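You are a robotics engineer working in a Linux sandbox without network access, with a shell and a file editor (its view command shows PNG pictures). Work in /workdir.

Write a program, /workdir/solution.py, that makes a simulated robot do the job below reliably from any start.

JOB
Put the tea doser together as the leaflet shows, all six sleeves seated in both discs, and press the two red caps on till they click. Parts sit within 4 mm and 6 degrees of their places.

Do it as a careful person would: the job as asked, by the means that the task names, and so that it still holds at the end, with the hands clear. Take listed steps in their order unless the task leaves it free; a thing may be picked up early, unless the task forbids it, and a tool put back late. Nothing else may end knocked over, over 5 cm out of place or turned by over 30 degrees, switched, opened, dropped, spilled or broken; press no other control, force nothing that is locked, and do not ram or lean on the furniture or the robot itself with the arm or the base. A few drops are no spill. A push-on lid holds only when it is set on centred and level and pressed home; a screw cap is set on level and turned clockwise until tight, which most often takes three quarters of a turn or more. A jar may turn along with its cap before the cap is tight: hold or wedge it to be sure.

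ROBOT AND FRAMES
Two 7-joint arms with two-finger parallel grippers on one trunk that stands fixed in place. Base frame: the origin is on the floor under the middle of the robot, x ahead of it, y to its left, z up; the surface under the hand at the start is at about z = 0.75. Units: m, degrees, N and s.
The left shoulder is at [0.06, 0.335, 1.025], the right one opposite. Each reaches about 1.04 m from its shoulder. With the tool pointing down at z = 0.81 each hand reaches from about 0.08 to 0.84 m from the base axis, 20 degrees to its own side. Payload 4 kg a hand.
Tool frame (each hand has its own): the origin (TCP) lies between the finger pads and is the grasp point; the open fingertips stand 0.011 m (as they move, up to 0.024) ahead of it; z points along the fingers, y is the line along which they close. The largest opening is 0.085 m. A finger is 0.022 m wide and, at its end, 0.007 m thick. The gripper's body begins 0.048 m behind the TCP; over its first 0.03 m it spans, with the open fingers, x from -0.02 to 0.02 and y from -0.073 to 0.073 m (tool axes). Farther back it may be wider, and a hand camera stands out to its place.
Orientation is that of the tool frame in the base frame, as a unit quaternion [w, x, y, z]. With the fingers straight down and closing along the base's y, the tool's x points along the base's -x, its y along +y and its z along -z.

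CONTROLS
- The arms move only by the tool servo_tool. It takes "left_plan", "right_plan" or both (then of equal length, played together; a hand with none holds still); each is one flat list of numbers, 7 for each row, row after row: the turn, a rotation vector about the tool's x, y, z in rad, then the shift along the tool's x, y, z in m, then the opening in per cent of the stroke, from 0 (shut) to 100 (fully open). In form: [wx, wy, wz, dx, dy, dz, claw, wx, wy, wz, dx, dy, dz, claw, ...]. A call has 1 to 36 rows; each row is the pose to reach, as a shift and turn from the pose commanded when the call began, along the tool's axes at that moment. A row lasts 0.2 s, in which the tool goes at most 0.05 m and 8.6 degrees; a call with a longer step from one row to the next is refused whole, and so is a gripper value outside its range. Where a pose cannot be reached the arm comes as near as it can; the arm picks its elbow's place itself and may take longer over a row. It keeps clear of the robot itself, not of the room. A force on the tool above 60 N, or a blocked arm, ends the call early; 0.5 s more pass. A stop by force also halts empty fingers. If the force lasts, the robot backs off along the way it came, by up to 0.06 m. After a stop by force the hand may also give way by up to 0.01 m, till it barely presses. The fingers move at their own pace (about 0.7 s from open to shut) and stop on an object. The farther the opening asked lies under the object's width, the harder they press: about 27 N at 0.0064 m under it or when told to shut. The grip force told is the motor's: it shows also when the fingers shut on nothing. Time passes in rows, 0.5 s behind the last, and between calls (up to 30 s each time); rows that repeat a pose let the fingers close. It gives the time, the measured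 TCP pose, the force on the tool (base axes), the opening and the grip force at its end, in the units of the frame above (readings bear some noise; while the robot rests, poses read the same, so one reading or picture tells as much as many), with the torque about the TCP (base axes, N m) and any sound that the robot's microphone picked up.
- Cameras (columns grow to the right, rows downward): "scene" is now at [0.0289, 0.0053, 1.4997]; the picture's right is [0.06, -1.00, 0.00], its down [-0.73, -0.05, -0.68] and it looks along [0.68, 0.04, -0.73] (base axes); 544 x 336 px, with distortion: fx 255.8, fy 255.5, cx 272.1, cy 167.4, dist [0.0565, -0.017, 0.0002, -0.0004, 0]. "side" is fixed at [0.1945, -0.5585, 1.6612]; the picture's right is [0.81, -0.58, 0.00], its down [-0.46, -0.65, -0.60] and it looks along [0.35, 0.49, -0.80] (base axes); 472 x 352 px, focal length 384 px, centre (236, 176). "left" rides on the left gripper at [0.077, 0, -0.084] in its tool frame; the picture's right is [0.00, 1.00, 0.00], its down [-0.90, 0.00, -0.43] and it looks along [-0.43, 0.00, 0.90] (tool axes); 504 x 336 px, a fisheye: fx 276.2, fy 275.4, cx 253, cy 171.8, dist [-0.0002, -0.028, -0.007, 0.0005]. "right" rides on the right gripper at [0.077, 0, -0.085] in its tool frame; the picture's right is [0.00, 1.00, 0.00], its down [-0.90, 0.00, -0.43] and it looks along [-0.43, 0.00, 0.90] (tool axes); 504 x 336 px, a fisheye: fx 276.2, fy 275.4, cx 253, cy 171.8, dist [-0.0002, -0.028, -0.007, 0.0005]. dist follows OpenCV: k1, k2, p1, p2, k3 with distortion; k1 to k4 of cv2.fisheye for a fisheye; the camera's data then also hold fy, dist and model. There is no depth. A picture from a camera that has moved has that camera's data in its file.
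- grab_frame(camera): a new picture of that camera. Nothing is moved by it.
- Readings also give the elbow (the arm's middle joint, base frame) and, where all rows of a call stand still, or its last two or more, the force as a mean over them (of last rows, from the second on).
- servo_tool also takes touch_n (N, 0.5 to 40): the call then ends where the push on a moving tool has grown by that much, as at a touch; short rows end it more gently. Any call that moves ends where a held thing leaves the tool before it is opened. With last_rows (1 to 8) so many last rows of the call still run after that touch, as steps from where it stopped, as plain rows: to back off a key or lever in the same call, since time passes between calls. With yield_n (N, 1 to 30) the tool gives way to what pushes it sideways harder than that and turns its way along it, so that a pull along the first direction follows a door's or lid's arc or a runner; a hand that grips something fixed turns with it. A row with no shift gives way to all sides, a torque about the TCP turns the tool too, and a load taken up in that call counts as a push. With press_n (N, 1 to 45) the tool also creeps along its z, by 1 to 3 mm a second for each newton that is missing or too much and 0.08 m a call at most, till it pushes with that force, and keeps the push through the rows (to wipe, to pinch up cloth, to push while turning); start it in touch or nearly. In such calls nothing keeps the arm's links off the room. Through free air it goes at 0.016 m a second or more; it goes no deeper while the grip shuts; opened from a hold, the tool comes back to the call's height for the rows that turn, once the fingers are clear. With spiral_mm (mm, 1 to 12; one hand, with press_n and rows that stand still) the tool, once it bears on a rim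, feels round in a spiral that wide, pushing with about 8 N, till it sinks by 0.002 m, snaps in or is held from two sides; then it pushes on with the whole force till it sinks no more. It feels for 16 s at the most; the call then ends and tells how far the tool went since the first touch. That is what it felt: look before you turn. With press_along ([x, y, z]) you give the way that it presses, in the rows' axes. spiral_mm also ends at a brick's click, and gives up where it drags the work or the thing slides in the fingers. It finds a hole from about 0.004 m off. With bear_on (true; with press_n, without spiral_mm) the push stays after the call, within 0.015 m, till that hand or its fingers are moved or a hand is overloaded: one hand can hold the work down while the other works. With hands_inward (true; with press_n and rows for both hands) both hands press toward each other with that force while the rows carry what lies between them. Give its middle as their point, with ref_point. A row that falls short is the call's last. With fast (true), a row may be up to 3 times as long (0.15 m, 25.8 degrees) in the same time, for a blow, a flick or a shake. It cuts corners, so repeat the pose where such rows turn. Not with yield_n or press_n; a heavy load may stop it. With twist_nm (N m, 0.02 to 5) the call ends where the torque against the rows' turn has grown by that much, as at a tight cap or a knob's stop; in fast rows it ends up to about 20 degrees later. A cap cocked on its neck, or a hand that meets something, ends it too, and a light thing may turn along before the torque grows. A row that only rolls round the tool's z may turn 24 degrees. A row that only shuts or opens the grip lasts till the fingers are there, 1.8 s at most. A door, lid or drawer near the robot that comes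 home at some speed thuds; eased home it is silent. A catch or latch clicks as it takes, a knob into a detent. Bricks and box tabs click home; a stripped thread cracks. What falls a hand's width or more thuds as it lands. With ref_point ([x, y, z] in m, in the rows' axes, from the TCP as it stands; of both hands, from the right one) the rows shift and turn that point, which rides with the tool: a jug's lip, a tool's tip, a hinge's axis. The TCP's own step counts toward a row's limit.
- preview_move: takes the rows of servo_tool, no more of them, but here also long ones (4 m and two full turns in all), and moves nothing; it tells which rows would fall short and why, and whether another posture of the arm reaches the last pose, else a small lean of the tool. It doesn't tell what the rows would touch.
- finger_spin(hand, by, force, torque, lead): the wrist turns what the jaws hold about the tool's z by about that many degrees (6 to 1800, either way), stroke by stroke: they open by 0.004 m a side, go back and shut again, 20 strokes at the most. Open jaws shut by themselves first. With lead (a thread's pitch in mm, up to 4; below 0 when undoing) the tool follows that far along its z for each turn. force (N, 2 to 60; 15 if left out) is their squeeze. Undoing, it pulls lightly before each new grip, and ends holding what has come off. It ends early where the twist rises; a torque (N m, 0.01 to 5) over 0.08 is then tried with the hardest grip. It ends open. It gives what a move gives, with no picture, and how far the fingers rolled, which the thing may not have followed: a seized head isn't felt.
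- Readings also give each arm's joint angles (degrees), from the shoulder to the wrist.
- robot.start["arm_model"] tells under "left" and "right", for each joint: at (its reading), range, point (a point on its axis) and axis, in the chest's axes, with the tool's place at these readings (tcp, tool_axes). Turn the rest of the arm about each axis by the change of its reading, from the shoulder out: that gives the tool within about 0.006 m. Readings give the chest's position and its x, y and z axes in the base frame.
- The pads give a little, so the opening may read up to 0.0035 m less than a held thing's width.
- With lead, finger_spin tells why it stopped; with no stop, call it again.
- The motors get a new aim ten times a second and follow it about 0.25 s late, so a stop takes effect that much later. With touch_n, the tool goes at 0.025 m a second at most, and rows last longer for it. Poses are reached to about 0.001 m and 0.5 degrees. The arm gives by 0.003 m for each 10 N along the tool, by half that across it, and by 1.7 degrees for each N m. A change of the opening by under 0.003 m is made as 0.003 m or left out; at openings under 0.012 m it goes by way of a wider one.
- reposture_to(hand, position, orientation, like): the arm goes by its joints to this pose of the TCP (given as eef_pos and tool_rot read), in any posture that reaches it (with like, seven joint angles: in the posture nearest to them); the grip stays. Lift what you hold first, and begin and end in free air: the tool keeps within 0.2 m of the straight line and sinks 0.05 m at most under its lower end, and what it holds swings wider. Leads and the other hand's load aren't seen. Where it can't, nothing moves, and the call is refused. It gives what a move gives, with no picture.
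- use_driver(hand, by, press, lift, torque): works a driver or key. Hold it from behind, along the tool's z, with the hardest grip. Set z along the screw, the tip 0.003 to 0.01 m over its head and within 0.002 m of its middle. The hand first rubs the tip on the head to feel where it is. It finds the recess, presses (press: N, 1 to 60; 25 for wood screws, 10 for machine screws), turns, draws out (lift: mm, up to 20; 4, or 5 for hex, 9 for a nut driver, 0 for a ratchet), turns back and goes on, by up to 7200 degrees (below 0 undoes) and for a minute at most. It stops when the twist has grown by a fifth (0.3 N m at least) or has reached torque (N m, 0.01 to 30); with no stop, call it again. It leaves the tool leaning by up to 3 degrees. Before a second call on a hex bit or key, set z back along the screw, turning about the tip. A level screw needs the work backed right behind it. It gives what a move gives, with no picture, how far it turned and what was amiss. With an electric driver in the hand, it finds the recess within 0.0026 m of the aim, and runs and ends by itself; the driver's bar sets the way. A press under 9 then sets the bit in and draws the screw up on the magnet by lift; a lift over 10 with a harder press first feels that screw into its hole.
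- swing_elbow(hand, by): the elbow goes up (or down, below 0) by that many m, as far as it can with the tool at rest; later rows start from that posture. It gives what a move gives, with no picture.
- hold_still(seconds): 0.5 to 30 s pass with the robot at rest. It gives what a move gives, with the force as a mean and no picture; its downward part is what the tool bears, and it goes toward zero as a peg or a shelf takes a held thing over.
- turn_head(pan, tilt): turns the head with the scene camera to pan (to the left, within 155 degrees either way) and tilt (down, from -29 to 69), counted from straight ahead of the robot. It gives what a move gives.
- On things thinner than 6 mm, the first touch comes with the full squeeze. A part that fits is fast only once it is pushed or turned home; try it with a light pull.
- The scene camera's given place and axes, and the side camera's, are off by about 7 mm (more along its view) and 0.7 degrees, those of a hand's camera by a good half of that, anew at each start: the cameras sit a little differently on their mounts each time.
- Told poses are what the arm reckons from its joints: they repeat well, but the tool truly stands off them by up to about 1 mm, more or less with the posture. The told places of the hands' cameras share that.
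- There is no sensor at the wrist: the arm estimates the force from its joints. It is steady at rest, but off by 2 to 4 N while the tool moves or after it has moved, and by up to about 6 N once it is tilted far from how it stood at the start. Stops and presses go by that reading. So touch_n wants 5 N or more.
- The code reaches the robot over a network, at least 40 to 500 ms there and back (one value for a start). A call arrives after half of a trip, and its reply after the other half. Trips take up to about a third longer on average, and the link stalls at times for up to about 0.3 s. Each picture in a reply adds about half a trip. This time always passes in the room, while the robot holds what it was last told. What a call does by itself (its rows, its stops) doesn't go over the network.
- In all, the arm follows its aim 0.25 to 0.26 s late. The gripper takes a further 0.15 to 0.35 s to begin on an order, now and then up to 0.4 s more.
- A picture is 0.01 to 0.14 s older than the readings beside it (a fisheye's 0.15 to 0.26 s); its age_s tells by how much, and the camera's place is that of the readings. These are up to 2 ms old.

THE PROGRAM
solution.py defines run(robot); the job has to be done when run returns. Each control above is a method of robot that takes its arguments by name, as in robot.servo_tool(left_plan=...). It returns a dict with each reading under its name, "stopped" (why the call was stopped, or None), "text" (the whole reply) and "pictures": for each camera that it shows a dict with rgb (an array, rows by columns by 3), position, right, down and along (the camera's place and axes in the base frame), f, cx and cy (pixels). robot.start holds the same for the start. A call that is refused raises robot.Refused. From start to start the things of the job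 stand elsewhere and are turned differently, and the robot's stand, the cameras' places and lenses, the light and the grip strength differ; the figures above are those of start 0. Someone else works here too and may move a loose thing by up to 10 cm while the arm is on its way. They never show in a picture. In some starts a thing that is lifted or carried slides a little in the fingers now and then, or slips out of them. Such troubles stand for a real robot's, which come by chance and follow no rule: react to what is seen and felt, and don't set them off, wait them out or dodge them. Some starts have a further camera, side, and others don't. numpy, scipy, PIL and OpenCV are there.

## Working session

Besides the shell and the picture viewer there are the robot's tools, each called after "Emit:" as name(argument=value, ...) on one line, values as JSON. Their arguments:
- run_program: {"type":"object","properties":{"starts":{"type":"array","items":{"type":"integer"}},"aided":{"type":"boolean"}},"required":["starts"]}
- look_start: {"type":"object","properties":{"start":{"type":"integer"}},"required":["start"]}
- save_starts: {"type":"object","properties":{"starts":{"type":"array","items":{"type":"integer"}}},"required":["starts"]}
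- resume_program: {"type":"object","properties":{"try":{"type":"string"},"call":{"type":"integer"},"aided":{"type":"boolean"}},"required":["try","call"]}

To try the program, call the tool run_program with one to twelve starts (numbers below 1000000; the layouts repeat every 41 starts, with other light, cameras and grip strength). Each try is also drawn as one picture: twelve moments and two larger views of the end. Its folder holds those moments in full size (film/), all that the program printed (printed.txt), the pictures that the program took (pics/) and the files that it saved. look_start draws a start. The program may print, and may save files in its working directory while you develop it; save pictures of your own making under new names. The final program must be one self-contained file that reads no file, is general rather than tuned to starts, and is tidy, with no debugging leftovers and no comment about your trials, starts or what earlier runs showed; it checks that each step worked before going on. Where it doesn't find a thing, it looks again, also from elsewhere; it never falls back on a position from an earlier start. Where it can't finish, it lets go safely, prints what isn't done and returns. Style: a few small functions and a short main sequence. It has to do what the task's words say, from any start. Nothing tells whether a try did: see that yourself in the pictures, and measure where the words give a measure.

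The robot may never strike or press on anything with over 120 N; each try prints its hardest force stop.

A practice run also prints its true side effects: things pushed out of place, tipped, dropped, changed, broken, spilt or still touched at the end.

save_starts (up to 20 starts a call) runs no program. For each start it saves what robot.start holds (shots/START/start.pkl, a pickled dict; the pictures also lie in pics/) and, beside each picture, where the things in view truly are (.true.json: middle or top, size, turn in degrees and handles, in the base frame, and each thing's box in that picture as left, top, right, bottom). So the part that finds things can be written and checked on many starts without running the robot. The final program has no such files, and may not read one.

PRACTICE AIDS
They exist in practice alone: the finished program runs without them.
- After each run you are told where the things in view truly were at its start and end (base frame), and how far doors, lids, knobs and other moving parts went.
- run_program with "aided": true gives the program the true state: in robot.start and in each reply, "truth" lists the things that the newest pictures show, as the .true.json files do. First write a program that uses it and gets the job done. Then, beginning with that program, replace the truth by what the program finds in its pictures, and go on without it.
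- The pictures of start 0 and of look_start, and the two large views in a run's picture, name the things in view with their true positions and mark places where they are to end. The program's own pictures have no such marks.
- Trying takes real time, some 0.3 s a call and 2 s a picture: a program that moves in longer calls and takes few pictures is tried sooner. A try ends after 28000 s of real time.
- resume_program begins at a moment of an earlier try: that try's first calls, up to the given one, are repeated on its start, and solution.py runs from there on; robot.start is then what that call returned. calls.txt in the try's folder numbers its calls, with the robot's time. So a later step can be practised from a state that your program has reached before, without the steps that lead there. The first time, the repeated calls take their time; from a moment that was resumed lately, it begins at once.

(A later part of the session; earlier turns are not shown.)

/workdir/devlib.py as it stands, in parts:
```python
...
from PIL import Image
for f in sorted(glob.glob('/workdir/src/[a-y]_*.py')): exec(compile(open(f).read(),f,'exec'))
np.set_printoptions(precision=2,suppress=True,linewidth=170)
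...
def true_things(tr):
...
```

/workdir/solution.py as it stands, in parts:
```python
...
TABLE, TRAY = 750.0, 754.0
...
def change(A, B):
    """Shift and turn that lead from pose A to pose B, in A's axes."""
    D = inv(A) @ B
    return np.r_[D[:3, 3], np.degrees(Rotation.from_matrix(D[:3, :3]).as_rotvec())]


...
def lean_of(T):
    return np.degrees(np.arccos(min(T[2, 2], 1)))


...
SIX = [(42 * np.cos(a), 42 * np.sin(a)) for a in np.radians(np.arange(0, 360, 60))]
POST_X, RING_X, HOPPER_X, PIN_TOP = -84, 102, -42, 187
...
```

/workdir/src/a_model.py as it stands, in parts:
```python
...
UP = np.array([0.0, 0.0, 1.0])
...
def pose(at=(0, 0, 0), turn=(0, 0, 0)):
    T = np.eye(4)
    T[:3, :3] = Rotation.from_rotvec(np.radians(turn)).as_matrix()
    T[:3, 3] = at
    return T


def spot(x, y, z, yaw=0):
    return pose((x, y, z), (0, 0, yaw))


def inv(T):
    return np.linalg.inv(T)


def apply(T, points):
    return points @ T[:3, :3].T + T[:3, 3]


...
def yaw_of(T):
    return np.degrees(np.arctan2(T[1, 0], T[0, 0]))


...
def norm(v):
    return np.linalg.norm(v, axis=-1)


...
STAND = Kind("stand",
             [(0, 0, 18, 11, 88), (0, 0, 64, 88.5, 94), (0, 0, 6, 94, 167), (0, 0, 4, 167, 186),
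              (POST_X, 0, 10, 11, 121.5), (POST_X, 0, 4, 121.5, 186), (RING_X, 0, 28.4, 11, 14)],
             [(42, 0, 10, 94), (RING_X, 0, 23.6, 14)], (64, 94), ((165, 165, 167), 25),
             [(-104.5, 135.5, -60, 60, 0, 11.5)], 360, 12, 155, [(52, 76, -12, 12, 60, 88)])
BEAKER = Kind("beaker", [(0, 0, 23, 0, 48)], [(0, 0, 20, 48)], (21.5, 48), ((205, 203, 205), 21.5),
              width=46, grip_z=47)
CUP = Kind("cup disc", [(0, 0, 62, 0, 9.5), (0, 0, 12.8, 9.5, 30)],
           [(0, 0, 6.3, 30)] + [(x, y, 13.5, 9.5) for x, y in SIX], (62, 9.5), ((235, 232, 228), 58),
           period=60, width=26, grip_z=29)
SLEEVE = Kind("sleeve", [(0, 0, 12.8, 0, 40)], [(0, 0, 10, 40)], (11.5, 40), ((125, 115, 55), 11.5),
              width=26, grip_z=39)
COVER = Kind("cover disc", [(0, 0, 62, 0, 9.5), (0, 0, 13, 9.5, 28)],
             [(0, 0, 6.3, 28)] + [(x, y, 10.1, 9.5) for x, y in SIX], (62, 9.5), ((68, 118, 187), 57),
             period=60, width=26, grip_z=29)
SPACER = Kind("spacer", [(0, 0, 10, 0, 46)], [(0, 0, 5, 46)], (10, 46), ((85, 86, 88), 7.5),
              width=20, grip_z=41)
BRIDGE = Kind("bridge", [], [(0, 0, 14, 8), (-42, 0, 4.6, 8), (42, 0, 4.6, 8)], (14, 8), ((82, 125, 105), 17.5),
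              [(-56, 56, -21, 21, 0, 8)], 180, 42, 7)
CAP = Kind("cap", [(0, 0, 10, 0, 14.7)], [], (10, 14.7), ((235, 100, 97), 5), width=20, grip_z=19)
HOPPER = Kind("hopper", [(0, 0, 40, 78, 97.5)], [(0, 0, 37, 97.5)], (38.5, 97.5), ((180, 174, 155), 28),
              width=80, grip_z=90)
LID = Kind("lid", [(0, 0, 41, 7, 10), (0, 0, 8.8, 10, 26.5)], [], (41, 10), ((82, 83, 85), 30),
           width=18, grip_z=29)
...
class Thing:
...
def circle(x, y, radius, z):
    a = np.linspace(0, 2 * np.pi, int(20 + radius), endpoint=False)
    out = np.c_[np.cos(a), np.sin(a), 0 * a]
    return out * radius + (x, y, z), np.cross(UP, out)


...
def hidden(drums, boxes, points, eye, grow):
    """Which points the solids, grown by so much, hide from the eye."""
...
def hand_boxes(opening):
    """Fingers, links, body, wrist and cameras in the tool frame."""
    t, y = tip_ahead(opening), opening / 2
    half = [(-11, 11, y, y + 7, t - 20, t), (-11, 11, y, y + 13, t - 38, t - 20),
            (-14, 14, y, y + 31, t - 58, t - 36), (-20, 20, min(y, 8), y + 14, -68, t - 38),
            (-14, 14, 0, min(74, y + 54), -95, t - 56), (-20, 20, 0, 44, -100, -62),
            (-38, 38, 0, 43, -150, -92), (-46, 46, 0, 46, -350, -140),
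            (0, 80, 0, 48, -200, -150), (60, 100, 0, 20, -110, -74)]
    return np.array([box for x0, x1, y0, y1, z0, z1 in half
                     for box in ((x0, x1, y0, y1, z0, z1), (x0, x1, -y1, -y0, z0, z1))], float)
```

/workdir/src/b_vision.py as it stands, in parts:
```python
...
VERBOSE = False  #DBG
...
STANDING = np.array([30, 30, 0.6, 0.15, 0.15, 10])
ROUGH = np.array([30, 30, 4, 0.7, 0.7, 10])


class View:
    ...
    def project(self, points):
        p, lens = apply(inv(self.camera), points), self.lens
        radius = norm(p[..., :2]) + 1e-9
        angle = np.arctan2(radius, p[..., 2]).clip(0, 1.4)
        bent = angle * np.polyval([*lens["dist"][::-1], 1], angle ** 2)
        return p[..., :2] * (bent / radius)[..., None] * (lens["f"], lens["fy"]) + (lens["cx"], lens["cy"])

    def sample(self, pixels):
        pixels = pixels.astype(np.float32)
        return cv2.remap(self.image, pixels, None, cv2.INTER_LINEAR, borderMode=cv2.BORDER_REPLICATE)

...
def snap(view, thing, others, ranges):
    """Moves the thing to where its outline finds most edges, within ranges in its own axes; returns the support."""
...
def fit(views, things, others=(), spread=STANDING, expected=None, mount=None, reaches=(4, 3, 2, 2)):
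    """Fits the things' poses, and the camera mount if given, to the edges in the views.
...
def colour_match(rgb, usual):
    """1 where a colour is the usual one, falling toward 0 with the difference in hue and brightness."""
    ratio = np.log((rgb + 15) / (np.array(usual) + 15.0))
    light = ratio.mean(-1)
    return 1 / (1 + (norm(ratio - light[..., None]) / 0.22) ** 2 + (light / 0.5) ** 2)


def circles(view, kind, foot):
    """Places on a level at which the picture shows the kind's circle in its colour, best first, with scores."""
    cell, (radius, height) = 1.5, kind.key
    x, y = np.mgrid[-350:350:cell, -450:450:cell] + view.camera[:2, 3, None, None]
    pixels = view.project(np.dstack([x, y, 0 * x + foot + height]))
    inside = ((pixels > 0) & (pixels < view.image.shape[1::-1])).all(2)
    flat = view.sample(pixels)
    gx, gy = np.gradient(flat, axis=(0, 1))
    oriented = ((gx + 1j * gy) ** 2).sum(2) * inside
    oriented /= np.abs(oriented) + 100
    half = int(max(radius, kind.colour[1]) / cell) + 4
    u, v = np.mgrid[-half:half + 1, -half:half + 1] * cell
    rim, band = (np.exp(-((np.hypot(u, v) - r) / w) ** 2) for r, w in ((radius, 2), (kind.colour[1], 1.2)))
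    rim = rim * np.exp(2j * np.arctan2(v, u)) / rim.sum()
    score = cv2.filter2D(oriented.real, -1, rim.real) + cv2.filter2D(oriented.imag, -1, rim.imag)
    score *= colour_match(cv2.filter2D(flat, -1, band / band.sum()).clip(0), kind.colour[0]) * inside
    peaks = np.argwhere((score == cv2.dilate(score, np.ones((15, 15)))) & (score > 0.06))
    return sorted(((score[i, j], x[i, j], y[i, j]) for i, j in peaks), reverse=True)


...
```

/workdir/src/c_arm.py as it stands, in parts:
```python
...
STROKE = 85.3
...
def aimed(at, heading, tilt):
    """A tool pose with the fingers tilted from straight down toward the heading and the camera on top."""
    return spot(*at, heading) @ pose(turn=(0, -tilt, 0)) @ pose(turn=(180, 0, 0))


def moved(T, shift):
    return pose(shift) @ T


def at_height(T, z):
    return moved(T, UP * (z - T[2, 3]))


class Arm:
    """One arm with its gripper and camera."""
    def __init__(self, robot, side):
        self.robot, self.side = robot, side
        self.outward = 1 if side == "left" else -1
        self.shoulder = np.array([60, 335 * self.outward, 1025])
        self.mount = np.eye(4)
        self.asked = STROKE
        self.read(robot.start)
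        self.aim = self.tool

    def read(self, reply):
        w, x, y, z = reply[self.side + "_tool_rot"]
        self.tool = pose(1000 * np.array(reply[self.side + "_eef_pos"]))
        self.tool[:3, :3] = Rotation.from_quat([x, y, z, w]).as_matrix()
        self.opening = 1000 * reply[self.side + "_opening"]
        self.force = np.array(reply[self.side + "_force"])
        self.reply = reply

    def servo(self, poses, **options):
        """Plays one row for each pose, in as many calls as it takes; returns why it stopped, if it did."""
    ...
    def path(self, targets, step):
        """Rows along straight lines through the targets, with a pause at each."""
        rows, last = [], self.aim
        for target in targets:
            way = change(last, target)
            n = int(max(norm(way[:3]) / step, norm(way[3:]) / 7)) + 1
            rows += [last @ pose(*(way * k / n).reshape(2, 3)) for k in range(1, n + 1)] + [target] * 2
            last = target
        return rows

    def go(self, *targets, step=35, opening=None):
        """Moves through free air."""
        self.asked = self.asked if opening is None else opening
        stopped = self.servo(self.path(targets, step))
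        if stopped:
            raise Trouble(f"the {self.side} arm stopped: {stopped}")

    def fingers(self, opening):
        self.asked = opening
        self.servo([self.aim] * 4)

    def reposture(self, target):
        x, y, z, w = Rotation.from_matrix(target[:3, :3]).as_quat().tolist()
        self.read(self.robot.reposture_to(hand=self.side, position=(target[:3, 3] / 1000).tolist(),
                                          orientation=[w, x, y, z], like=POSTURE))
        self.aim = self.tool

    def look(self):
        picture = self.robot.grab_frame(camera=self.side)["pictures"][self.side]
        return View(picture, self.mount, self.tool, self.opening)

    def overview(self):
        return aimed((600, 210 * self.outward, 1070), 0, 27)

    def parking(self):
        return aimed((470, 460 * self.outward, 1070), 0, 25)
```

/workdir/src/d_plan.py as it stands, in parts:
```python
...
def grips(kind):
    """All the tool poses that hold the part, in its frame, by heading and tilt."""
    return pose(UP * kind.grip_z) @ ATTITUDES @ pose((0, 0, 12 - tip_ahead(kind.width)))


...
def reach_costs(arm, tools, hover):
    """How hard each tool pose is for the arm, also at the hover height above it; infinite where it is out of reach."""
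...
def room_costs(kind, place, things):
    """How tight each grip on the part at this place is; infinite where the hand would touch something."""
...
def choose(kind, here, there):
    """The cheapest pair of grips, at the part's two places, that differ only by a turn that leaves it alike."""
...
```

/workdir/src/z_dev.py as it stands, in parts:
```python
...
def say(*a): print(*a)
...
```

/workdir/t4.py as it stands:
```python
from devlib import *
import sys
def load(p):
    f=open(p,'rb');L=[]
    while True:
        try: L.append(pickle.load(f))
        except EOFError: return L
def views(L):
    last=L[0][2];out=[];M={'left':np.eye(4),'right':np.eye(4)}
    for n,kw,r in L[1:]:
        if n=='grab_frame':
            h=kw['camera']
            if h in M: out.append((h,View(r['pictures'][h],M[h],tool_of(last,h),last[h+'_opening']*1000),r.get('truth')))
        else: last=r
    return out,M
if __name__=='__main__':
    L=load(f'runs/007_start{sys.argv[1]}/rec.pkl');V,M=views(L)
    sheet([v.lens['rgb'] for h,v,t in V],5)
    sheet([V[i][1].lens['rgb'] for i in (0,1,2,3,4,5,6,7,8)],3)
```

```bash
cd /workdir && python - <<'EOF'
s=open('/workdir/src/a_model.py').read()
s=s.replace("[(52, 76, -12, 12, 60, 88)]","[(58, 76, -12, 12, 56, 76)]")
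s=s.replace("(-20, 20, min(y, 8), y + 14, -68, t - 38)","(-20, 20, min(y, y / 2 + 3), y + 14, -50, t - 38)").replace("(-20, 20, 0, 44, -100, -62)","(-20, 20, 0, 44, -100, -48)")
open('/workdir/src/a_model.py','w').write(s)
EOF
python t7.py | cut -c1-130 | awk 'NR<16 || NR>43' | grep -v -E '^ ?[0-9]+ +[0-9]+ +-?[0-9]+ +-?[0-9]+( +\.){21}$'
```

```text
beak 2.1; cup 0.2; f0 0.1; f1 0.1; f2 0.1; f3 0.1; f4 0.1; f5 0.1; l0 0.3; l1 0.3; l2 0.3; l3 0.3; l4 0.3; l5 0.3; cov 0.1; spa 0.
beak
10 755651#######################247999999999742#######################15655
20 22############################3689999999863############################2
30 ##############################3589999999853#############################
40 ##############################2579999999752#############################
50 ##############################3579999999753#############################
60 ##############################3589999999853#############################
cup
10 ########################################################################
20 ########################################################################
30 4444444442###24444444444444444444444444444444444444444444442###244444444
40 #############24555555555555555555555555555555555555555555542############
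50 #############24777777777777777777777777777777777777777777742############
60 #############25999999999999999999999999999999999999999999952############
              beak  cup   f0   f1   f2   f3   f4   f5   l0   l1   l2   l3   l4   l5  cov  spa  bri cap0 cap1  hop  lid
 2  759   58   -4  110    .   20    .    .    .    .    .   20    .    .    .    .    .    .    .    .    .    .    .    .
 5  704  -49 -156    .    .    .    .   50    .    .    .    .    .   50    .    .    .    .    .    .    .    .    .    .
 6  748  -91  176    .    .    .    .   20   40    .    .    .    .   80   80    .    .    .    .    .    .    .    .    .
 7  702   -9 -173    .    .    .    .    .    .    .    .    .    .   10    .    .    .    .    .    .    .    .    .    .
10  756  -85    0   40    .   20    .    .    .    .   50   60    .    .    .    .  100    .    .    .    .    .    .    .
14  712  -26  -89    .    .    .   40    .    .    .    .    .   40    .    .    .    .    .    .    .    .    .    .    .
16  748   68  -89    .    .    .   30    .    .    .    .    .   30    .    .    .    .    .    .   10    .    .    .    .
18  695  -60  137    .    .    .    .    .   10    .    .    .    .    .   10    .    .    .    .    .    .    .    .    .
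21  739  -33  -83    .    .    .   70    .    .    .    .    .   70    .    .    .    .    .    .    .    .    .    .    .
22  714  -38  -87    .    .    .   50    .    .    .    .    .   50    .    .    .    .    .    .    .    .    .    .    .
25  684   72  -12   50    .    .    .    .    .    .    .    .    .    .    .    .    .    .    .    .    .    .    .    .
26  735   64  -89    .    .    .   20    .    .    .    .    .   20    .    .    .    .    .    .    .    .    .    .    .
27  712  -41  -92    .    .    .   50    .    .    .    .    .   50    .    .    .    .    .    .    .    .    .    .    .
```

```bash
cd /workdir && python - <<'EOF'
s=open('src/b_vision.py').read()
a=s.index("def circles(");
s=s[:a]+'''def circle_scores(view, kind, level, grid):
    """How well each place of a level grid shows the kind's circle and colour."""
    pixels = view.project(np.dstack([*grid, 0 * grid[0] + level + kind.key[1]]))
    inside = ((pixels > 0) & (pixels < view.image.shape[1::-1])).all(2)
    flat = view.sample(pixels)
    gx, gy = np.gradient(flat, axis=(0, 1))
    oriented = ((gx + 1j * gy) ** 2).sum(2) * inside
    oriented /= np.abs(oriented) + 100
    half = int(max(kind.key[0], kind.colour[1]) / CELL) + 4
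    u, v = np.mgrid[-half:half + 1, -half:half + 1] * CELL
    rim, band = (np.exp(-((np.hypot(u, v) - r) / w) ** 2) for r, w in ((kind.key[0], 2), (kind.colour[1], 1.2)))
    rim = rim * np.exp(2j * np.arctan2(v, u)) / rim.sum()
    score = cv2.filter2D(oriented.real, -1, rim.real) + cv2.filter2D(oriented.imag, -1, rim.imag)
    return score.clip(0) * colour_match(cv2.filter2D(flat, -1, band / band.sum()).clip(0), kind.colour[0]) * inside


def circles(views, kind, level):
    """Places at which a part of the kind may stand on that level, best first."""
    grid = np.mgrid[300:1000:CELL, -700:700:CELL]
    score = np.mean([circle_scores(view, kind, level, grid) for view in views], 0)
    peaks = np.argwhere((score == cv2.dilate(score, np.ones((15, 15)))) & (score > 0.08))
    return sorted(((score[i, j], *grid[:, i, j]) for i, j in peaks), reverse=True)


def settle(view, thing, others, reach=5):
    """Refines the pose of a thing that stands within reach of where it is believed; returns the fit's quality."""
    snap(view, thing, others, (reach, reach, 0, 0, 0, reach / 2 if thing.kind.period else 0))
    return fit([view], [thing], others)[0]


def overlaps(thing, others):
    """Whether the thing would stand where one of the others does."""
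    return any(hidden(t.kind.drums, t.kind.boxes, apply(inv(t.pose), thing.pose[None, :3, 3] - UP * 20),
                      apply(inv(t.pose), thing.pose[:3, 3] + UP * 100), 3)[0] for t in others)


def find(views, kind, level, others=(), count=1, top=None):
    """Up to count things of the kind that stand on that level. `top` is a part that covers its search circle."""
    places = circles(views, *((top.kind, top.pose[2, 3]) if top else (kind, level)))
    places = [p for p in places if not overlaps(Thing(kind, spot(*p[1:], level)), others)]
    found = []
    for score, x, y in places[:count + 3]:
        around = [*others, Thing(top.kind, spot(x, y, top.pose[2, 3]))] if top else others
        view = min(views, key=lambda v: norm(v.project(np.array([x, y, level])) - (250, 140)))
        turned = [Thing(kind, spot(x, y, level, yaw)) for yaw in range(0, kind.period or 1, 10)]
        thing = max(turned, key=lambda t: snap(view, t, around, (3, 3, 0, 0, 0, 6 if kind.period else 0)))
        quality = fit(views, [thing], around, ROUGH, reaches=(6, 4, 3, 2, 2))[0]
        say("   cand", kind.name, thing.pose[:3, 3].round(), round(score, 2), round(quality, 2)) if VERBOSE else 0  #DBG
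        if quality > 0.4:
            found.append((score * quality ** 2, Thing(kind, spot(*thing.pose[:2, 3], level, yaw_of(thing.pose)))))
    return [thing for _, thing in sorted(found, key=lambda f: -f[0])[:count]]
'''
s=s.replace("ROUGH = np.array([30, 30, 4, 0.7, 0.7, 10])\n","ROUGH = np.array([30, 30, 4, 0.7, 0.7, 10])\nCELL = 1.5\n")
open('src/b_vision.py','w').write(s)
d=open('devlib.py').read()
d=d.replace("for f in sorted(glob","say=print\nfor f in sorted(glob")
open('devlib.py','w').write(d)
EOF
cat > t6.py <<'EOF'
from t4 import *
import devlib,sys
FOOT={STAND:750,BRIDGE:766}
CNT={SLEEVE:6,CAP:2}
for st in (1,2,4,6,10,16,22,28):
    L=load(f'runs/007_start{st}/rec.pkl');V,M=views(L)
    TT=true_things(json.load(open(f'shots/{st}/pics/000_scene.true.json'))['things'])
    for h,big,small in(('left',(COVER,CUP),(SLEEVE,)),('right',(BRIDGE,LID,HOPPER,BEAKER),(CAP,SPACER))):
        vs=[v for hh,v,t in V if hh==h];things=[]
        for k in big: things+=find(vs[:1],k,FOOT.get(k,754),things)
        q=fit(vs[:4],things,mount=M[h],reaches=(10,8,6,4,3,2,2))
        things=[]
        for k in (STAND,)+big+small:
            tr=[t for t in TT if t.kind is k];o=[]
            def rec(*a): o.append((min(norm(t.pose[:2,3]-a[2][:2]) for t in tr)<8,a[3],a[4],a[2][2]))
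            devlib.say=rec;devlib.VERBOSE=True;t0=time.time()
            F=find(vs if k is STAND else vs[:4],k,FOOT.get(k,754),things,count=len(tr));things+=F
            ok=sum(min(norm(t.pose[:2,3]-f.pose[:2,3]) for t in tr)<8 for f in F)
            print(st,'%-10s'%k.name,ok,'/',len(tr),'good',[(s,q) for g,s,q,z in o if g and k is not SLEEVE] or min([(s,q) for g,s,q,z in o if g]or[0]),'bad',[(s,q) for g,s,q,z in o if not g and q>.25],'%.1f'%(time.time()-t0))
EOF
python t6.py | sed 's/np.float64//g'
```

```text
1 stand      1 / 1 good [((0.43), (0.81))] bad [] 6.4
1 cover disc 1 / 1 good [((0.6), (0.93))] bad [((0.09), (0.65))] 1.5
1 cup disc   1 / 1 good [((0.88), (0.89))] bad [] 2.1
1 sleeve     6 / 6 good ((0.29), (0.97)) bad [] 0.9
1 stand      1 / 1 good [((0.25), (0.75))] bad [] 6.3
1 bridge     1 / 1 good [((0.5), (0.87))] bad [((0.18), (0.26))] 2.0
1 lid        1 / 1 good [((0.67), (0.88))] bad [((0.23), (0.26)), ((0.17), (0.28))] 1.3
1 hopper     1 / 1 good [((0.63), (0.77))] bad [((0.16), (0.33)), ((0.16), (0.27)), ((0.16), (0.3))] 1.2
1 beaker     1 / 1 good [((0.77), (0.92))] bad [((0.22), (0.31))] 1.1
1 cap        2 / 2 good [((0.72), (0.92)), ((0.68), (0.94))] bad [] 0.8
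1 spacer     1 / 1 good [((0.46), (0.95))] bad [((0.49), (0.44)), ((0.36), (0.29)), ((0.26), (0.29))] 1.0
2 stand      1 / 1 good [((0.43), (0.78))] bad [] 6.8
2 cover disc 1 / 1 good [((0.55), (0.9))] bad [((0.09), (0.69))] 1.3
2 cup disc   1 / 1 good [((0.83), (0.9))] bad [] 1.3
2 sleeve     6 / 6 good ((0.59), (0.92)) bad [] 1.0
2 stand      1 / 1 good [((0.16), (0.68))] bad [] 4.9
2 bridge     1 / 1 good [((0.4), (0.8))] bad [] 1.7
2 lid        1 / 1 good [((0.39), (0.81))] bad [((0.16), (0.31)), ((0.16), (0.27))] 1.1
2 hopper     1 / 1 good [((0.49), (0.86))] bad [] 1.0
2 beaker     1 / 1 good [((0.75), (0.95))] bad [((0.27), (0.29)), ((0.13), (0.31)), ((0.1), (0.41))] 1.1
2 cap        2 / 2 good [((0.47), (0.92)), ((0.47), (0.87))] bad [] 0.8
2 spacer     1 / 1 good [((0.38), (0.96))] bad [((0.29), (0.26)), ((0.26), (0.27)), ((0.24), (0.3))] 1.0
4 stand      1 / 1 good [((0.38), (0.79))] bad [] 5.9
4 cover disc 1 / 1 good [((0.64), (0.92))] bad [] 1.1
4 cup disc   1 / 1 good [((0.81), (0.92))] bad [] 1.3
4 sleeve     6 / 6 good ((0.55), (0.94)) bad [((0.09), (0.35))] 1.0
4 stand      1 / 1 good [((0.14), (0.68))] bad [] 2.6
4 bridge     1 / 1 good [((0.4), (0.67))] bad [((0.13), (0.44))] 1.8
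4 lid        1 / 1 good [((0.29), (0.69))] bad [((0.18), (0.32)), ((0.16), (0.27)), ((0.13), (0.33))] 1.2
4 hopper     1 / 1 good [((0.41), (0.71))] bad [((0.1), (0.26))] 1.1
4 beaker     1 / 1 good [((0.34), (0.74))] bad [((0.16), (0.26))] 1.0
4 cap        2 / 2 good [((0.45), (0.91)), ((0.38), (0.86))] bad [] 0.7
4 spacer     1 / 1 good [((0.38), (0.82))] bad [((0.21), (0.28)), ((0.2), (0.35))] 0.9
6 stand      1 / 1 good [((0.42), (0.8))] bad [] 6.2
6 cover disc 1 / 1 good [((0.6), (0.93))] bad [] 1.0
6 cup disc   1 / 1 good [((0.79), (0.91))] bad [] 1.3
6 sleeve     6 / 6 good ((0.39), (0.85)) bad [((0.09), (0.3))] 0.9
6 stand      1 / 1 good [((0.21), (0.68))] bad [] 6.4
6 bridge     1 / 1 good [((0.46), (0.72))] bad [((0.13), (0.3))] 1.9
6 lid        1 / 1 good [((0.45), (0.79))] bad [((0.13), (0.32))] 1.0
6 hopper     1 / 1 good [((0.54), (0.72))] bad [((0.11), (0.26))] 1.2
6 beaker     1 / 1 good [((0.51), (0.71))] bad [((0.14), (0.26)), ((0.13), (0.33))] 1.3
6 cap        2 / 2 good [((0.62), (0.88)), ((0.56), (0.89))] bad [] 1.0
6 spacer     1 / 1 good [((0.47), (0.83))] bad [((0.27), (0.27)), ((0.26), (0.29)), ((0.21), (0.32))] 0.9
10 stand      1 / 1 good [((0.45), (0.79))] bad [] 6.0
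10 cover disc 1 / 1 good [((0.75), (0.93))] bad [((0.08), (0.71))] 1.4
10 cup disc   1 / 1 good [((0.93), (0.92))] bad [] 1.6
10 sleeve     6 / 6 good ((0.47), (0.83)) bad [] 1.0
10 stand      1 / 1 good [((0.25), (0.76))] bad [] 5.5
10 bridge     1 / 1 good [((0.54), (0.89))] bad [((0.14), (0.35)), ((0.14), (0.48))] 1.6
10 lid        1 / 1 good [((0.43), (0.84))] bad [((0.14), (0.34))] 1.0
10 hopper     1 / 1 good [((0.5), (0.89))] bad [((0.1), (0.26)), ((0.1), (0.3))] 1.0
10 beaker     1 / 1 good [((0.29), (0.89))] bad [((0.32), (0.33))] 0.9
10 cap        2 / 2 good [((0.49), (0.94)), ((0.46), (0.94))] bad [] 0.7
10 spacer     1 / 1 good [((0.36), (0.95))] bad [((0.3), (0.28)), ((0.22), (0.31))] 0.9
16 stand      1 / 1 good [((0.44), (0.77))] bad [] 4.9
16 cover disc 1 / 1 good [((0.55), (0.93))] bad [] 1.2
16 cup disc   1 / 1 good [((0.84), (0.89))] bad [((0.09), (0.36))] 1.4
16 sleeve     6 / 6 good ((0.53), (0.87)) bad [] 0.9
16 stand      1 / 1 good [((0.28), (0.75))] bad [] 5.9
16 bridge     1 / 1 good [((0.59), (0.88))] bad [] 1.7
16 lid        1 / 1 good [((0.59), (0.82))] bad [((0.18), (0.3)), ((0.17), (0.26))] 1.0
16 hopper     1 / 1 good [((0.71), (0.76))] bad [((0.14), (0.28)), ((0.13), (0.26))] 1.0
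16 beaker     1 / 1 good [((0.85), (0.9))] bad [((0.31), (0.27)), ((0.22), (0.36)), ((0.17), (0.28))] 1.0
16 cap        2 / 2 good [((0.68), (0.95)), ((0.63), (0.95))] bad [] 0.8
16 spacer     1 / 1 good [((0.53), (0.94))] bad [((0.33), (0.26)), ((0.31), (0.27)), ((0.24), (0.43))] 0.9
22 stand      1 / 1 good [((0.41), (0.75))] bad [] 5.4
22 cover disc 1 / 1 good [((0.71), (0.92))] bad [((0.08), (0.6))] 1.2
22 cup disc   1 / 1 good [((0.89), (0.81))] bad [((0.14), (0.36))] 1.7
22 sleeve     6 / 6 good ((0.46), (0.77)) bad [] 1.1
22 stand      1 / 1 good [((0.4), (0.75))] bad [((0.12), (0.29))] 5.8
22 bridge     1 / 1 good [((0.63), (0.9))] bad [] 1.6
22 lid        1 / 1 good [((0.54), (0.8))] bad [((0.21), (0.28)), ((0.15), (0.31)), ((0.14), (0.38))] 1.0
22 hopper     1 / 1 good [((0.64), (0.89))] bad [((0.13), (0.28)), ((0.12), (0.27))] 1.0
22 beaker     1 / 1 good [((0.41), (0.93))] bad [((0.36), (0.32)), ((0.19), (0.42)), ((0.18), (0.26))] 1.0
22 cap        2 / 2 good [((0.65), (0.92)), ((0.63), (0.95))] bad [] 0.7
22 spacer     1 / 1 good [((0.51), (0.96))] bad [((0.43), (0.29)), ((0.41), (0.3)), ((0.24), (0.38))] 0.9
28 stand      1 / 1 good [((0.29), (0.77))] bad [] 5.8
28 cover disc 1 / 1 good [((0.46), (0.92))] bad [] 1.0
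28 cup disc   1 / 1 good [((0.8), (0.77))] bad [((0.11), (0.36))] 1.6
28 sleeve     6 / 6 good ((0.12), (0.65)) bad [((0.15), (0.29)), ((0.09), (0.35))] 1.1
28 stand      1 / 1 good [((0.38), (0.79))] bad [] 5.6
28 bridge     1 / 1 good [((0.52), (0.87))] bad [((0.12), (0.4))] 1.9
28 lid        1 / 1 good [((0.65), (0.84))] bad [((0.24), (0.35)), ((0.12), (0.37))] 1.0
28 hopper     1 / 1 good [((0.67), (0.92))] bad [((0.21), (0.29)), ((0.18), (0.26)), ((0.17), (0.31))] 1.0
28 beaker     1 / 1 good [((0.64), (0.96))] bad [((0.16), (0.29)), ((0.15), (0.33))] 1.0
28 cap        2 / 2 good [((0.49), (0.99)), ((0.45), (0.9))] bad [((0.1), (0.44))] 0.8
28 spacer     1 / 1 good [((0.3), (0.98))] bad [((0.24), (0.3)), ((0.24), (0.29)), ((0.21), (0.34))] 0.9
```

```bash
cd /workdir && python - <<'EOF'
s=open('src/b_vision.py').read()
s=s.replace("(score > 0.08))","(score > 0.1))").replace("if quality > 0.4:","if quality > 0.52:")
open('src/b_vision.py','w').write(s)
s=open('src/c_arm.py').read()
s=s.replace('''def moved(T, shift):''','''def watching(point, height, heading=0, tilt=25):
    """A tool pose from which the camera looks at the point from that high above it."""
    T = aimed(point, heading, tilt)
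    axis = T[:3, :3] @ (-0.43, 0, 0.9)
    return moved(T, axis * height / axis[2] - T[:3, :3] @ (77, 0, -84))


def moved(T, shift):''')
s=s.replace('''    def fingers(self, opening):''','''    def travel(self, target, opening=None):
        """Goes up, over everything and down; the turn is made by way of straight ahead."""
        level = max(self.cruise, target[2, 3])
        start, end = at_height(self.aim, max(level, self.aim[2, 3])), at_height(target, level)
        if abs(yaw_of(start) - yaw_of(end)) > 150:
            self.go(start, aimed((start + end)[:3, 3] / 2, (yaw_of(start) + yaw_of(end)) / 2, 25))
            start = self.aim
        self.go(start, end, target, opening=opening)

    def feel(self, shift, force, step=2):
        """Moves slowly by the shift till it meets that force; returns whether it did."""
        n = int(norm(shift) / step) + 1
        stopped = self.servo([moved(self.aim, shift * k / n) for k in range(1, n + 1)], touch_n=force)
        return stopped

    def fingers(self, opening):''')
s=s.replace('''        self.asked = STROKE
''','''        self.asked = STROKE
        self.cruise = TABLE + PIN_TOP + 50
''')
s=s.replace('''            n = int(max(norm(way[:3]) / step, norm(way[3:]) / 7)) + 1
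            rows += [last @ pose(*(way * k / n).reshape(2, 3)) for k in range(1, n + 1)] + [target] * 2
            last = target
        return rows''','''            n = int(np.ceil(max(norm(way[:3]) / step, norm(way[3:]) / 7) - 0.01))
            rows += [last @ pose(*(way * k / n).reshape(2, 3)) for k in range(1, n + 1)] + [target] * (n > 0)
            last = target
        return rows + [last]''')
s=s[:s.index("    def overview(self):")]+'''    def parking(self):
        return aimed((470, 460 * self.outward, 1070), 0, 25)
'''
open('src/c_arm.py','w').write(s)
EOF
cat > src/e_job.py <<'EOF'


# ---------------------------------------------------------------- keeping track

class Lost(Trouble):
    """A thing is not where it was."""


@dataclass(eq=False)
class Step:
    kind: Kind
    side: str           # which hand does it
    base: Kind          # the part that takes it
    seat: tuple         # its place in that part's frame
    entry: float        # how far above its place it first meets something


STEPS = [Step(BEAKER, "right", STAND, (RING_X, 0, 11.5), 5),
         Step(CUP, "left", STAND, (0, 0, 94), 93),
         *[Step(SLEEVE, "left", CUP, (*SIX[k], 5), 5) for k in (3, 2, 4, 1, 5, 0)],
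         Step(COVER, "left", CUP, (0, 0, 40), 53),
         Step(SPACER, "right", STAND, (POST_X, 0, 122), 65),
         Step(BRIDGE, "right", STAND, (HOPPER_X, 0, 168), 19),
         Step(CAP, "right", STAND, (POST_X, 0, 176), 11),
         Step(CAP, "right", STAND, (0, 0, 176), 11),
         Step(HOPPER, "right", BRIDGE, (0, 0, -22), 30),
         Step(LID, "right", HOPPER, (0, 0, 92), 6)]
LARGE = (COVER, CUP, BRIDGE, LID, HOPPER, BEAKER)


class Bench:
    """Where the stand, the parts fitted on it and the loose parts are believed to be."""

    def __init__(self):
        self.stand, self.fitted, self.loose = None, [], []
        self.todo = list(STEPS)

    def things(self):
        return [thing for thing in (self.stand, *self.fitted, *self.loose) if thing]

    def base(self, step):
        return next(thing for thing in self.things() if thing.kind is step.base)

    def seat(self, step):
        base = self.base(step).pose
        return spot(*apply(base, np.array(step.seat)), yaw_of(base))

    def put_stand(self, place):
        """Notes the stand's place; what is fitted on it goes along."""
        for thing in self.fitted:
            thing.pose = place @ inv(self.stand.pose) @ thing.pose
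        self.stand = Thing(STAND, place)

    def find_stand(self, views):
        disc = next((thing for thing in self.fitted[::-1] if thing.kind in (CUP, COVER)), None)
        found = find(views, STAND, TABLE, top=disc)
        if found:
            self.put_stand(found[0].pose)
        return bool(found)

    def track_stand(self, view, others=()):
        stand = Thing(STAND, self.stand.pose)
        quality = settle(view, stand, [*self.fitted, *self.loose, *others])
        say("   stand", round(quality, 2), change(self.stand.pose, stand.pose).round(1))  #DBG
        if quality < 0.5:
            raise Lost("the stand is not where it was")
        self.put_stand(spot(*stand.pose[:2, 3], TABLE, yaw_of(stand.pose)))


def level_of(kind):
    return TRAY + 12 * (kind is BRIDGE)


def find_all(views, kinds, others):
    found = []
    for kind in dict.fromkeys(sorted(kinds, key=lambda k: -k.key[0])):
        found += find(views, kind, level_of(kind), [*others, *found], kinds.count(kind))
    return found


def survey(arm, bench):
    """Looks over the arm's half of the table from several sides and finds the parts that are still to be fitted."""
    kinds = [step.kind for step in bench.todo if step.side == arm.side]
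    bench.loose = [thing for thing in bench.loose if thing.kind not in kinds]
    arm.travel(aimed((600, 210 * arm.outward, 1070), 0, 27), STROKE)
    views = [arm.look()]
    marks = find_all(views, [kind for kind in kinds if kind in LARGE], [])
    middle = np.mean([mark.pose[:3, 3] for mark in marks], 0) - (35, 0, 0)
    for heading, tilt in ((-60, 35), (35, 15), (0, 45)):
        arm.travel(watching(middle, 340, heading * arm.outward, tilt))
        views.append(arm.look())
    fit(views, marks, mount=arm.mount, reaches=(10, 8, 6, 4, 3, 2, 2))
    say("   mount", change(np.eye(4), arm.mount).round(2))  #DBG
    arm.travel(aimed((600, 0, 1050), -20 * arm.outward, 30))
    if not bench.find_stand([views[0], arm.look()]):
        raise Lost("the stand is not to be seen")
    found = find_all(views, kinds, bench.things())
    bench.loose += found
    say("   found", [(t.kind.name, *t.pose[:2, 3].round(1), round(yaw_of(t.pose), 1)) for t in [bench.stand] + found])  #DBG


# ---------------------------------------------------------------- handling a part

HELD = np.array([2, 2, 1.2, 1.2, 1.2, 1.5])


def hover_level(bench, step):
    """The height at which the part's foot clears everything round its seat."""
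    if step.kind is BEAKER:
        return TABLE + 104
    return max(TABLE + PIN_TOP, bench.seat(step)[2, 3] + step.entry) + 8


def plan(arm, bench, step, part):
    others = [thing for thing in bench.things() if thing is not part]
    costs = [room_costs(part.kind, place, others) + reach_costs(arm, place @ grips(part.kind), level + part.kind.grip_z)
             for place, level in ((part.pose, TABLE + PIN_TOP + 30), (bench.seat(step), hover_level(bench, step)))]
    return choose(part.kind, *costs)


def pick(arm, bench, part, grip):
    """Takes the part; returns its pose in the tool frame."""
    kind = part.kind
    others = [thing for thing in bench.things() if thing is not part]
    arm.travel(moved(part.pose @ grip, UP * 55), STROKE if kind.width > 40 else 60)
    before = part.pose
    quality = settle(arm.look(), part, others)
    say("   part", round(quality, 2), change(before, part.pose).round(1))  #DBG
    if quality < 0.55:
        raise Lost(f"the {kind.name} is not where it was")
    target = spot(*part.pose[:2, 3], before[2, 3], yaw_of(part.pose)) @ grip
    arm.go(moved(target, UP * 25), opening=min(kind.width + 12, STROKE))
    if arm.feel(target[:3, 3] - arm.aim[:3, 3], 10, 5):
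        raise Lost(f"something is in the way of the {kind.name}")
    arm.fingers(kind.width - 7)
    if abs(arm.opening + 1.5 - kind.width) > 3.5:
        raise Lost(f"the {kind.name} is not between the fingers")
    before = part.pose
    quality = fit([arm.look()], [part], others)[0]
    say("   gripped", round(quality, 2), change(before, part.pose).round(1), "off", change(inv(grip), inv(arm.tool) @ part.pose).round(1))  #DBG
    bench.loose.remove(part)
    return inv(arm.tool) @ part.pose


def measure(arm, view, part, hold):
    """The held part's pose in the tool frame as the view shows it."""
    part.pose = arm.tool @ hold
    quality = fit([view], [part], spread=HELD)[0]
    say("   held", round(quality, 2), change(arm.tool @ hold, part.pose).round(1))  #DBG
    return inv(arm.tool) @ part.pose


def sight(arm, bench, step, part, hold):
    view = arm.look()
    hold = measure(arm, view, part, hold)
    bench.track_stand(view, [part])
    if step.base is not STAND:
        base = bench.base(step)
        before = base.pose
        quality = fit([view], [base], [*bench.things(), part])[0]
        say("   base", round(quality, 2), change(before, base.pose).round(1))  #DBG
    return hold


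def place(arm, bench, step, part, hold, turn):
    def tool_at(height):
        return moved(bench.seat(step) @ turn, UP * height) @ inv(hold)

    def height():
        return (arm.tool @ hold)[2, 3] - bench.seat(step)[2, 3]

    def offset():  #DBG
        return change(bench.seat(step) @ turn, arm.tool @ hold).round(1)  #DBG

    hover = hover_level(bench, step) - bench.seat(step)[2, 3]
    arm.cruise = max(TABLE + PIN_TOP + 25, hover_level(bench, step)) + step.kind.grip_z + 12
    above = at_height(tool_at(0), arm.cruise)
    heading = spot(0, 0, 0, yaw_of(above))[:3, 0]
    arm.travel(moved(above, -heading * (25 + 1.6 * step.kind.key[0])))
    hold = sight(arm, bench, step, part, hold)
    arm.go(tool_at(hover))
    arm.go(tool_at(step.entry + 5))
    hold = sight(arm, bench, step, part, hold)
    say("   aligned?", offset())  #DBG
    arm.go(tool_at(step.entry + 3))
    say("   aligned", offset())  #DBG
    for attempt in range(3):
        arm.feel(-UP * (height() + 4), 7, 2)
        say("   down", offset())  #DBG
        if height() < 2.5:
            break
        sight(arm, bench, step, part, hold)  #DBG
        arm.servo([arm.aim] * 5, press_n=10, spiral_mm=3, press_along=(-UP @ arm.aim[:3, :3]).tolist())
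        say("   spiral", offset())  #DBG
    part.pose = arm.tool @ hold
    if step.kind is CAP:
        arm.servo([arm.aim] * 15, press_n=30, press_along=(-UP @ arm.aim[:3, :3]).tolist())
        say("   pressed", offset())  #DBG
    sight(arm, bench, step, part, hold)  #DBG
    arm.fingers(min(step.kind.width + 6, STROKE))
    arm.go(tool_at(hover))
    part.pose = bench.seat(step) @ (np.eye(4) if step.kind.period else turn)
    before = part.pose
    quality = fit([arm.look()], [part], bench.things(), ROUGH)[0]
    say("   SEATED", step.kind.name, round(quality, 2), change(before, part.pose).round(1))  #DBG
    part.pose = spot(*part.pose[:2, 3], before[2, 3], yaw_of(part.pose))
    bench.fitted.append(part)


def do_step(arm, bench, step):
    part = min((thing for thing in bench.loose if thing.kind is step.kind), key=lambda t: abs(t.pose[1, 3]))
    here, there = plan(arm, bench, step, part)
    say("STEP", step.kind.name, "tilt", round(180 - lean_of(here)), "headings", round(yaw_of(part.pose @ here)), round(yaw_of(bench.seat(step) @ there)))  #DBG
    hold = pick(arm, bench, part, here)
    place(arm, bench, step, part, hold, there @ inv(here))


def run(robot):
    arms = {side: Arm(robot, side) for side in ("left", "right")}
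    bench = Bench()
    for arm in arms.values():
        arm.reposture(arm.parking())
    working, surveyed = None, []
    while bench.todo:
        step = bench.todo[0]
        arm = arms[step.side]
        if working not in (None, arm):
            working.travel(working.parking())
        working = arm
        if arm not in surveyed:
            survey(arm, bench)
            surveyed.append(arm)
        do_step(arm, bench, step)
        bench.todo.pop(0)
    working.travel(working.parking())
EOF
cat > src/z_dev.py <<'EOF'


import pickle, time, traceback
_log = open('log.txt', 'w')
def say(*a):
    print(*a, file=_log); _log.flush()
def extra(r):
    std=('stopped','text','time','pictures','truth','chest position','chest axes','head pan, tilt')
    lines=[l for l in r['text'].split('\n') if not l.startswith(('time:','left_','right_','chest ','head pan','left joints','right joints'))]
    keys={k:v for k,v in r.items() if k not in std and not k.startswith(('left','right'))}
    return f't={r.get("time")} {lines or ""} {keys or ""}'
class Recorder:
    def __init__(s,robot):
        s.r=robot;s.start=robot.start;s.Refused=robot.Refused;s.f=open('rec.pkl','wb');pickle.dump(('start',{},robot.start),s.f);s.n=0;s.known={}
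    def __getattr__(s,n):
        def call(**kw):
            r=getattr(s.r,n)(**kw);s.n+=1;pickle.dump((n,kw,r),s.f);s.f.flush()
            if n=='grab_frame': say('      [pic',s.n,']')
            if n=='grab_frame' and r.get('truth'):
                for t in r['truth']:
                    key=(t['name'],tuple(t['centre']),t['yaw'],t['tilt'])
                    if key not in s.known: say('      TRUTH',*key,t['foot_top_z'])
                    s.known[key]=1
            return r
        return call
_run=run
def run(robot):
    np.set_printoptions(precision=2,suppress=True,linewidth=200,legacy='1.25')
    rec=Recorder(robot)
    for t in robot.start.get('truth') or []: rec.known[(t['name'],tuple(t['centre']),t['yaw'],t['tilt'])]=1
    try: _run(rec)
    except Exception:
        say(traceback.format_exc()); print(traceback.format_exc()[-300:])
EOF
cat > build.sh <<'EOF'
#!/bin/bash
# build.sh dev | final
cd /workdir
if [ "$1" = final ]; then cat src/[a-y]_*.py | grep -v '#DBG' > solution.py; else cat src/[a-y]_*.py src/z_dev.py > solution.py; fi
python -m py_compile solution.py && wc -l solution.py
EOF
chmod +x build.sh && ./build.sh dev
```

```text
831 solution.py
```

Emit:
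run_program(starts=[3,12], aided=true)

```text
start 3: the program ran to its end; ended at 99 s after 31 calls; force stops 0; side effects: none; picture: runs/008_start3/film.png
truly, at the start (base frame, m): doser stand middle [0.69, 0.0, 0.844], turned -91.0 degrees; cup disc middle [0.679, 0.223, 0.769], turned -75.0 degrees; cover disc middle [0.679, 0.377, 0.768], turned -75.0 degrees; dosing sleeve middle [0.575, 0.422, 0.774], turned -90.0 degrees; dosing sleeve middle [0.575, 0.373, 0.774], turned -90.0 degrees; dosing sleeve middle [0.575, 0.324, 0.774], turned -90.0 degrees; dosing sleeve middle [0.575, 0.275, 0.774], turned -90.0 degrees; dosing sleeve middle [0.575, 0.226, 0.774], turned -90.0 degrees; dosing sleeve middle [0.575, 0.177, 0.774], turned -90.0 degrees; spacer middle [0.604, -0.363, 0.777], turned -90.0 degrees; hopper bridge middle [0.603, -0.27, 0.77], turned -90.0 degrees; hopper middle [0.713, -0.246, 0.803], turned -90.0 degrees; hopper lid middle [0.714, -0.356, 0.768], turned -90.0 degrees; catch beaker middle [0.715, -0.454, 0.778], turned -90.0 degrees; retaining cap middle [0.605, -0.413, 0.762], turned -90.0 degrees; retaining cap middle [0.605, -0.463, 0.762], turned -90.0 degrees
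truly, at the end (base frame, m): doser stand middle [0.69, 0.0, 0.844], turned -91.0 degrees; cup disc middle [0.679, 0.223, 0.769], turned -75.0 degrees; cover disc middle [0.679, 0.377, 0.768], turned -75.0 degrees; dosing sleeve middle [0.575, 0.422, 0.774], turned -90.0 degrees; dosing sleeve middle [0.575, 0.373, 0.774], turned -90.0 degrees; dosing sleeve middle [0.575, 0.324, 0.774], turned -90.0 degrees; dosing sleeve middle [0.575, 0.275, 0.774], turned -90.0 degrees; dosing sleeve middle [0.575, 0.226, 0.774], turned -90.0 degrees; dosing sleeve middle [0.575, 0.177, 0.774], turned -90.0 degrees; spacer middle [0.604, -0.363, 0.777], turned -90.0 degrees; hopper bridge middle [0.603, -0.27, 0.77], turned -90.0 degrees; hopper middle [0.713, -0.246, 0.803], turned -90.0 degrees; hopper lid middle [0.714, -0.356, 0.768], turned -90.0 degrees; catch beaker middle [0.688, -0.085, 0.786], turned -4.0 degrees; retaining cap middle [0.605, -0.413, 0.762], turned -90.0 degrees; retaining cap middle [0.605, -0.463, 0.762], turned -90.0 degrees
~~^^^^^^^^^^^^^^^^^^^^^^^^^^^^^^^^^^^^^^^^^^^^^^^^^
  File "solution.py", line 764, in place
    arm.go(tool_at(hover))
    ~~~~~~^^^^^^^^^^^^^^^^
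  File "solution.py", line 456, in go
    raise Trouble(f"the {self.side} arm stopped: {stopped}")
<run_path>.Trouble: the right arm stopped: fell short

start 12: the program ran to its end; ended at 392 s after 207 calls; force stops 0; side effects: doser bridge is still touched; picture: runs/008_start12/film.png
truly, at the start (base frame, m): doser stand middle [0.608, 0.064, 0.844], turned 169.0 degrees; cup disc middle [0.616, 0.268, 0.769], turned -72.0 degrees; cover disc middle [0.607, 0.422, 0.768], turned -72.0 degrees; dosing sleeve middle [0.501, 0.462, 0.774], turned -87.0 degrees; dosing sleeve middle [0.504, 0.413, 0.774], turned -87.0 degrees; dosing sleeve middle [0.506, 0.364, 0.774], turned -87.0 degrees; dosing sleeve middle [0.509, 0.315, 0.774], turned -87.0 degrees; dosing sleeve middle [0.512, 0.266, 0.774], turned -87.0 degrees; dosing sleeve middle [0.515, 0.217, 0.774], turned -87.0 degrees; spacer middle [0.53, -0.285, 0.777], turned -89.0 degrees; hopper bridge middle [0.529, -0.192, 0.77], turned -89.0 degrees; hopper middle [0.638, -0.167, 0.803], turned -89.0 degrees; hopper lid middle [0.64, -0.277, 0.768], turned -89.0 degrees; catch beaker middle [0.641, -0.375, 0.778], turned -89.0 degrees; retaining cap middle [0.531, -0.335, 0.762], turned -89.0 degrees; retaining cap middle [0.531, -0.385, 0.762], turned -89.0 degrees
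truly, at the end (base frame, m): doser stand middle [0.608, 0.064, 0.844], turned 169.0 degrees; cup disc middle [0.624, 0.061, 0.859], turned -69.0 degrees; cover disc middle [0.624, 0.062, 0.896], turned -129.0 degrees; dosing sleeve middle [0.582, 0.067, 0.868], turned -149.0 degrees; dosing sleeve middle [0.609, 0.101, 0.868], turned -174.0 degrees; dosing sleeve middle [0.597, 0.028, 0.868], turned -27.0 degrees; dosing sleeve middle [0.65, 0.093, 0.868], turned -96.0 degrees; dosing sleeve middle [0.639, 0.022, 0.868], turned -142.0 degrees; dosing sleeve middle [0.666, 0.054, 0.868], turned -61.0 degrees; spacer middle [0.707, 0.046, 0.894], turned -19.0 degrees; hopper bridge middle [0.665, 0.053, 0.948], turned 170.0 degrees; hopper middle [0.638, -0.167, 0.803], turned -89.0 degrees; hopper lid middle [0.64, -0.277, 0.768], turned -89.0 degrees; catch beaker middle [0.524, 0.08, 0.786], turned -84.0 degrees; retaining cap middle [0.531, -0.335, 0.762], turned -89.0 degrees; retaining cap middle [0.531, -0.385, 0.762], turned -89.0 degrees
  hold = sight(arm, bench, step, part, hold)
  File "solution.py", line 719, in sight
    bench.track_stand(view, [part])
    ~~~~~~~~~~~~~~~~~^^^^^^^^^^^^^^
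  File "solution.py", line 629, in track_stand
    raise Lost("the stand is not where it was")
<run_path>.Lost: the stand is not where it was
```

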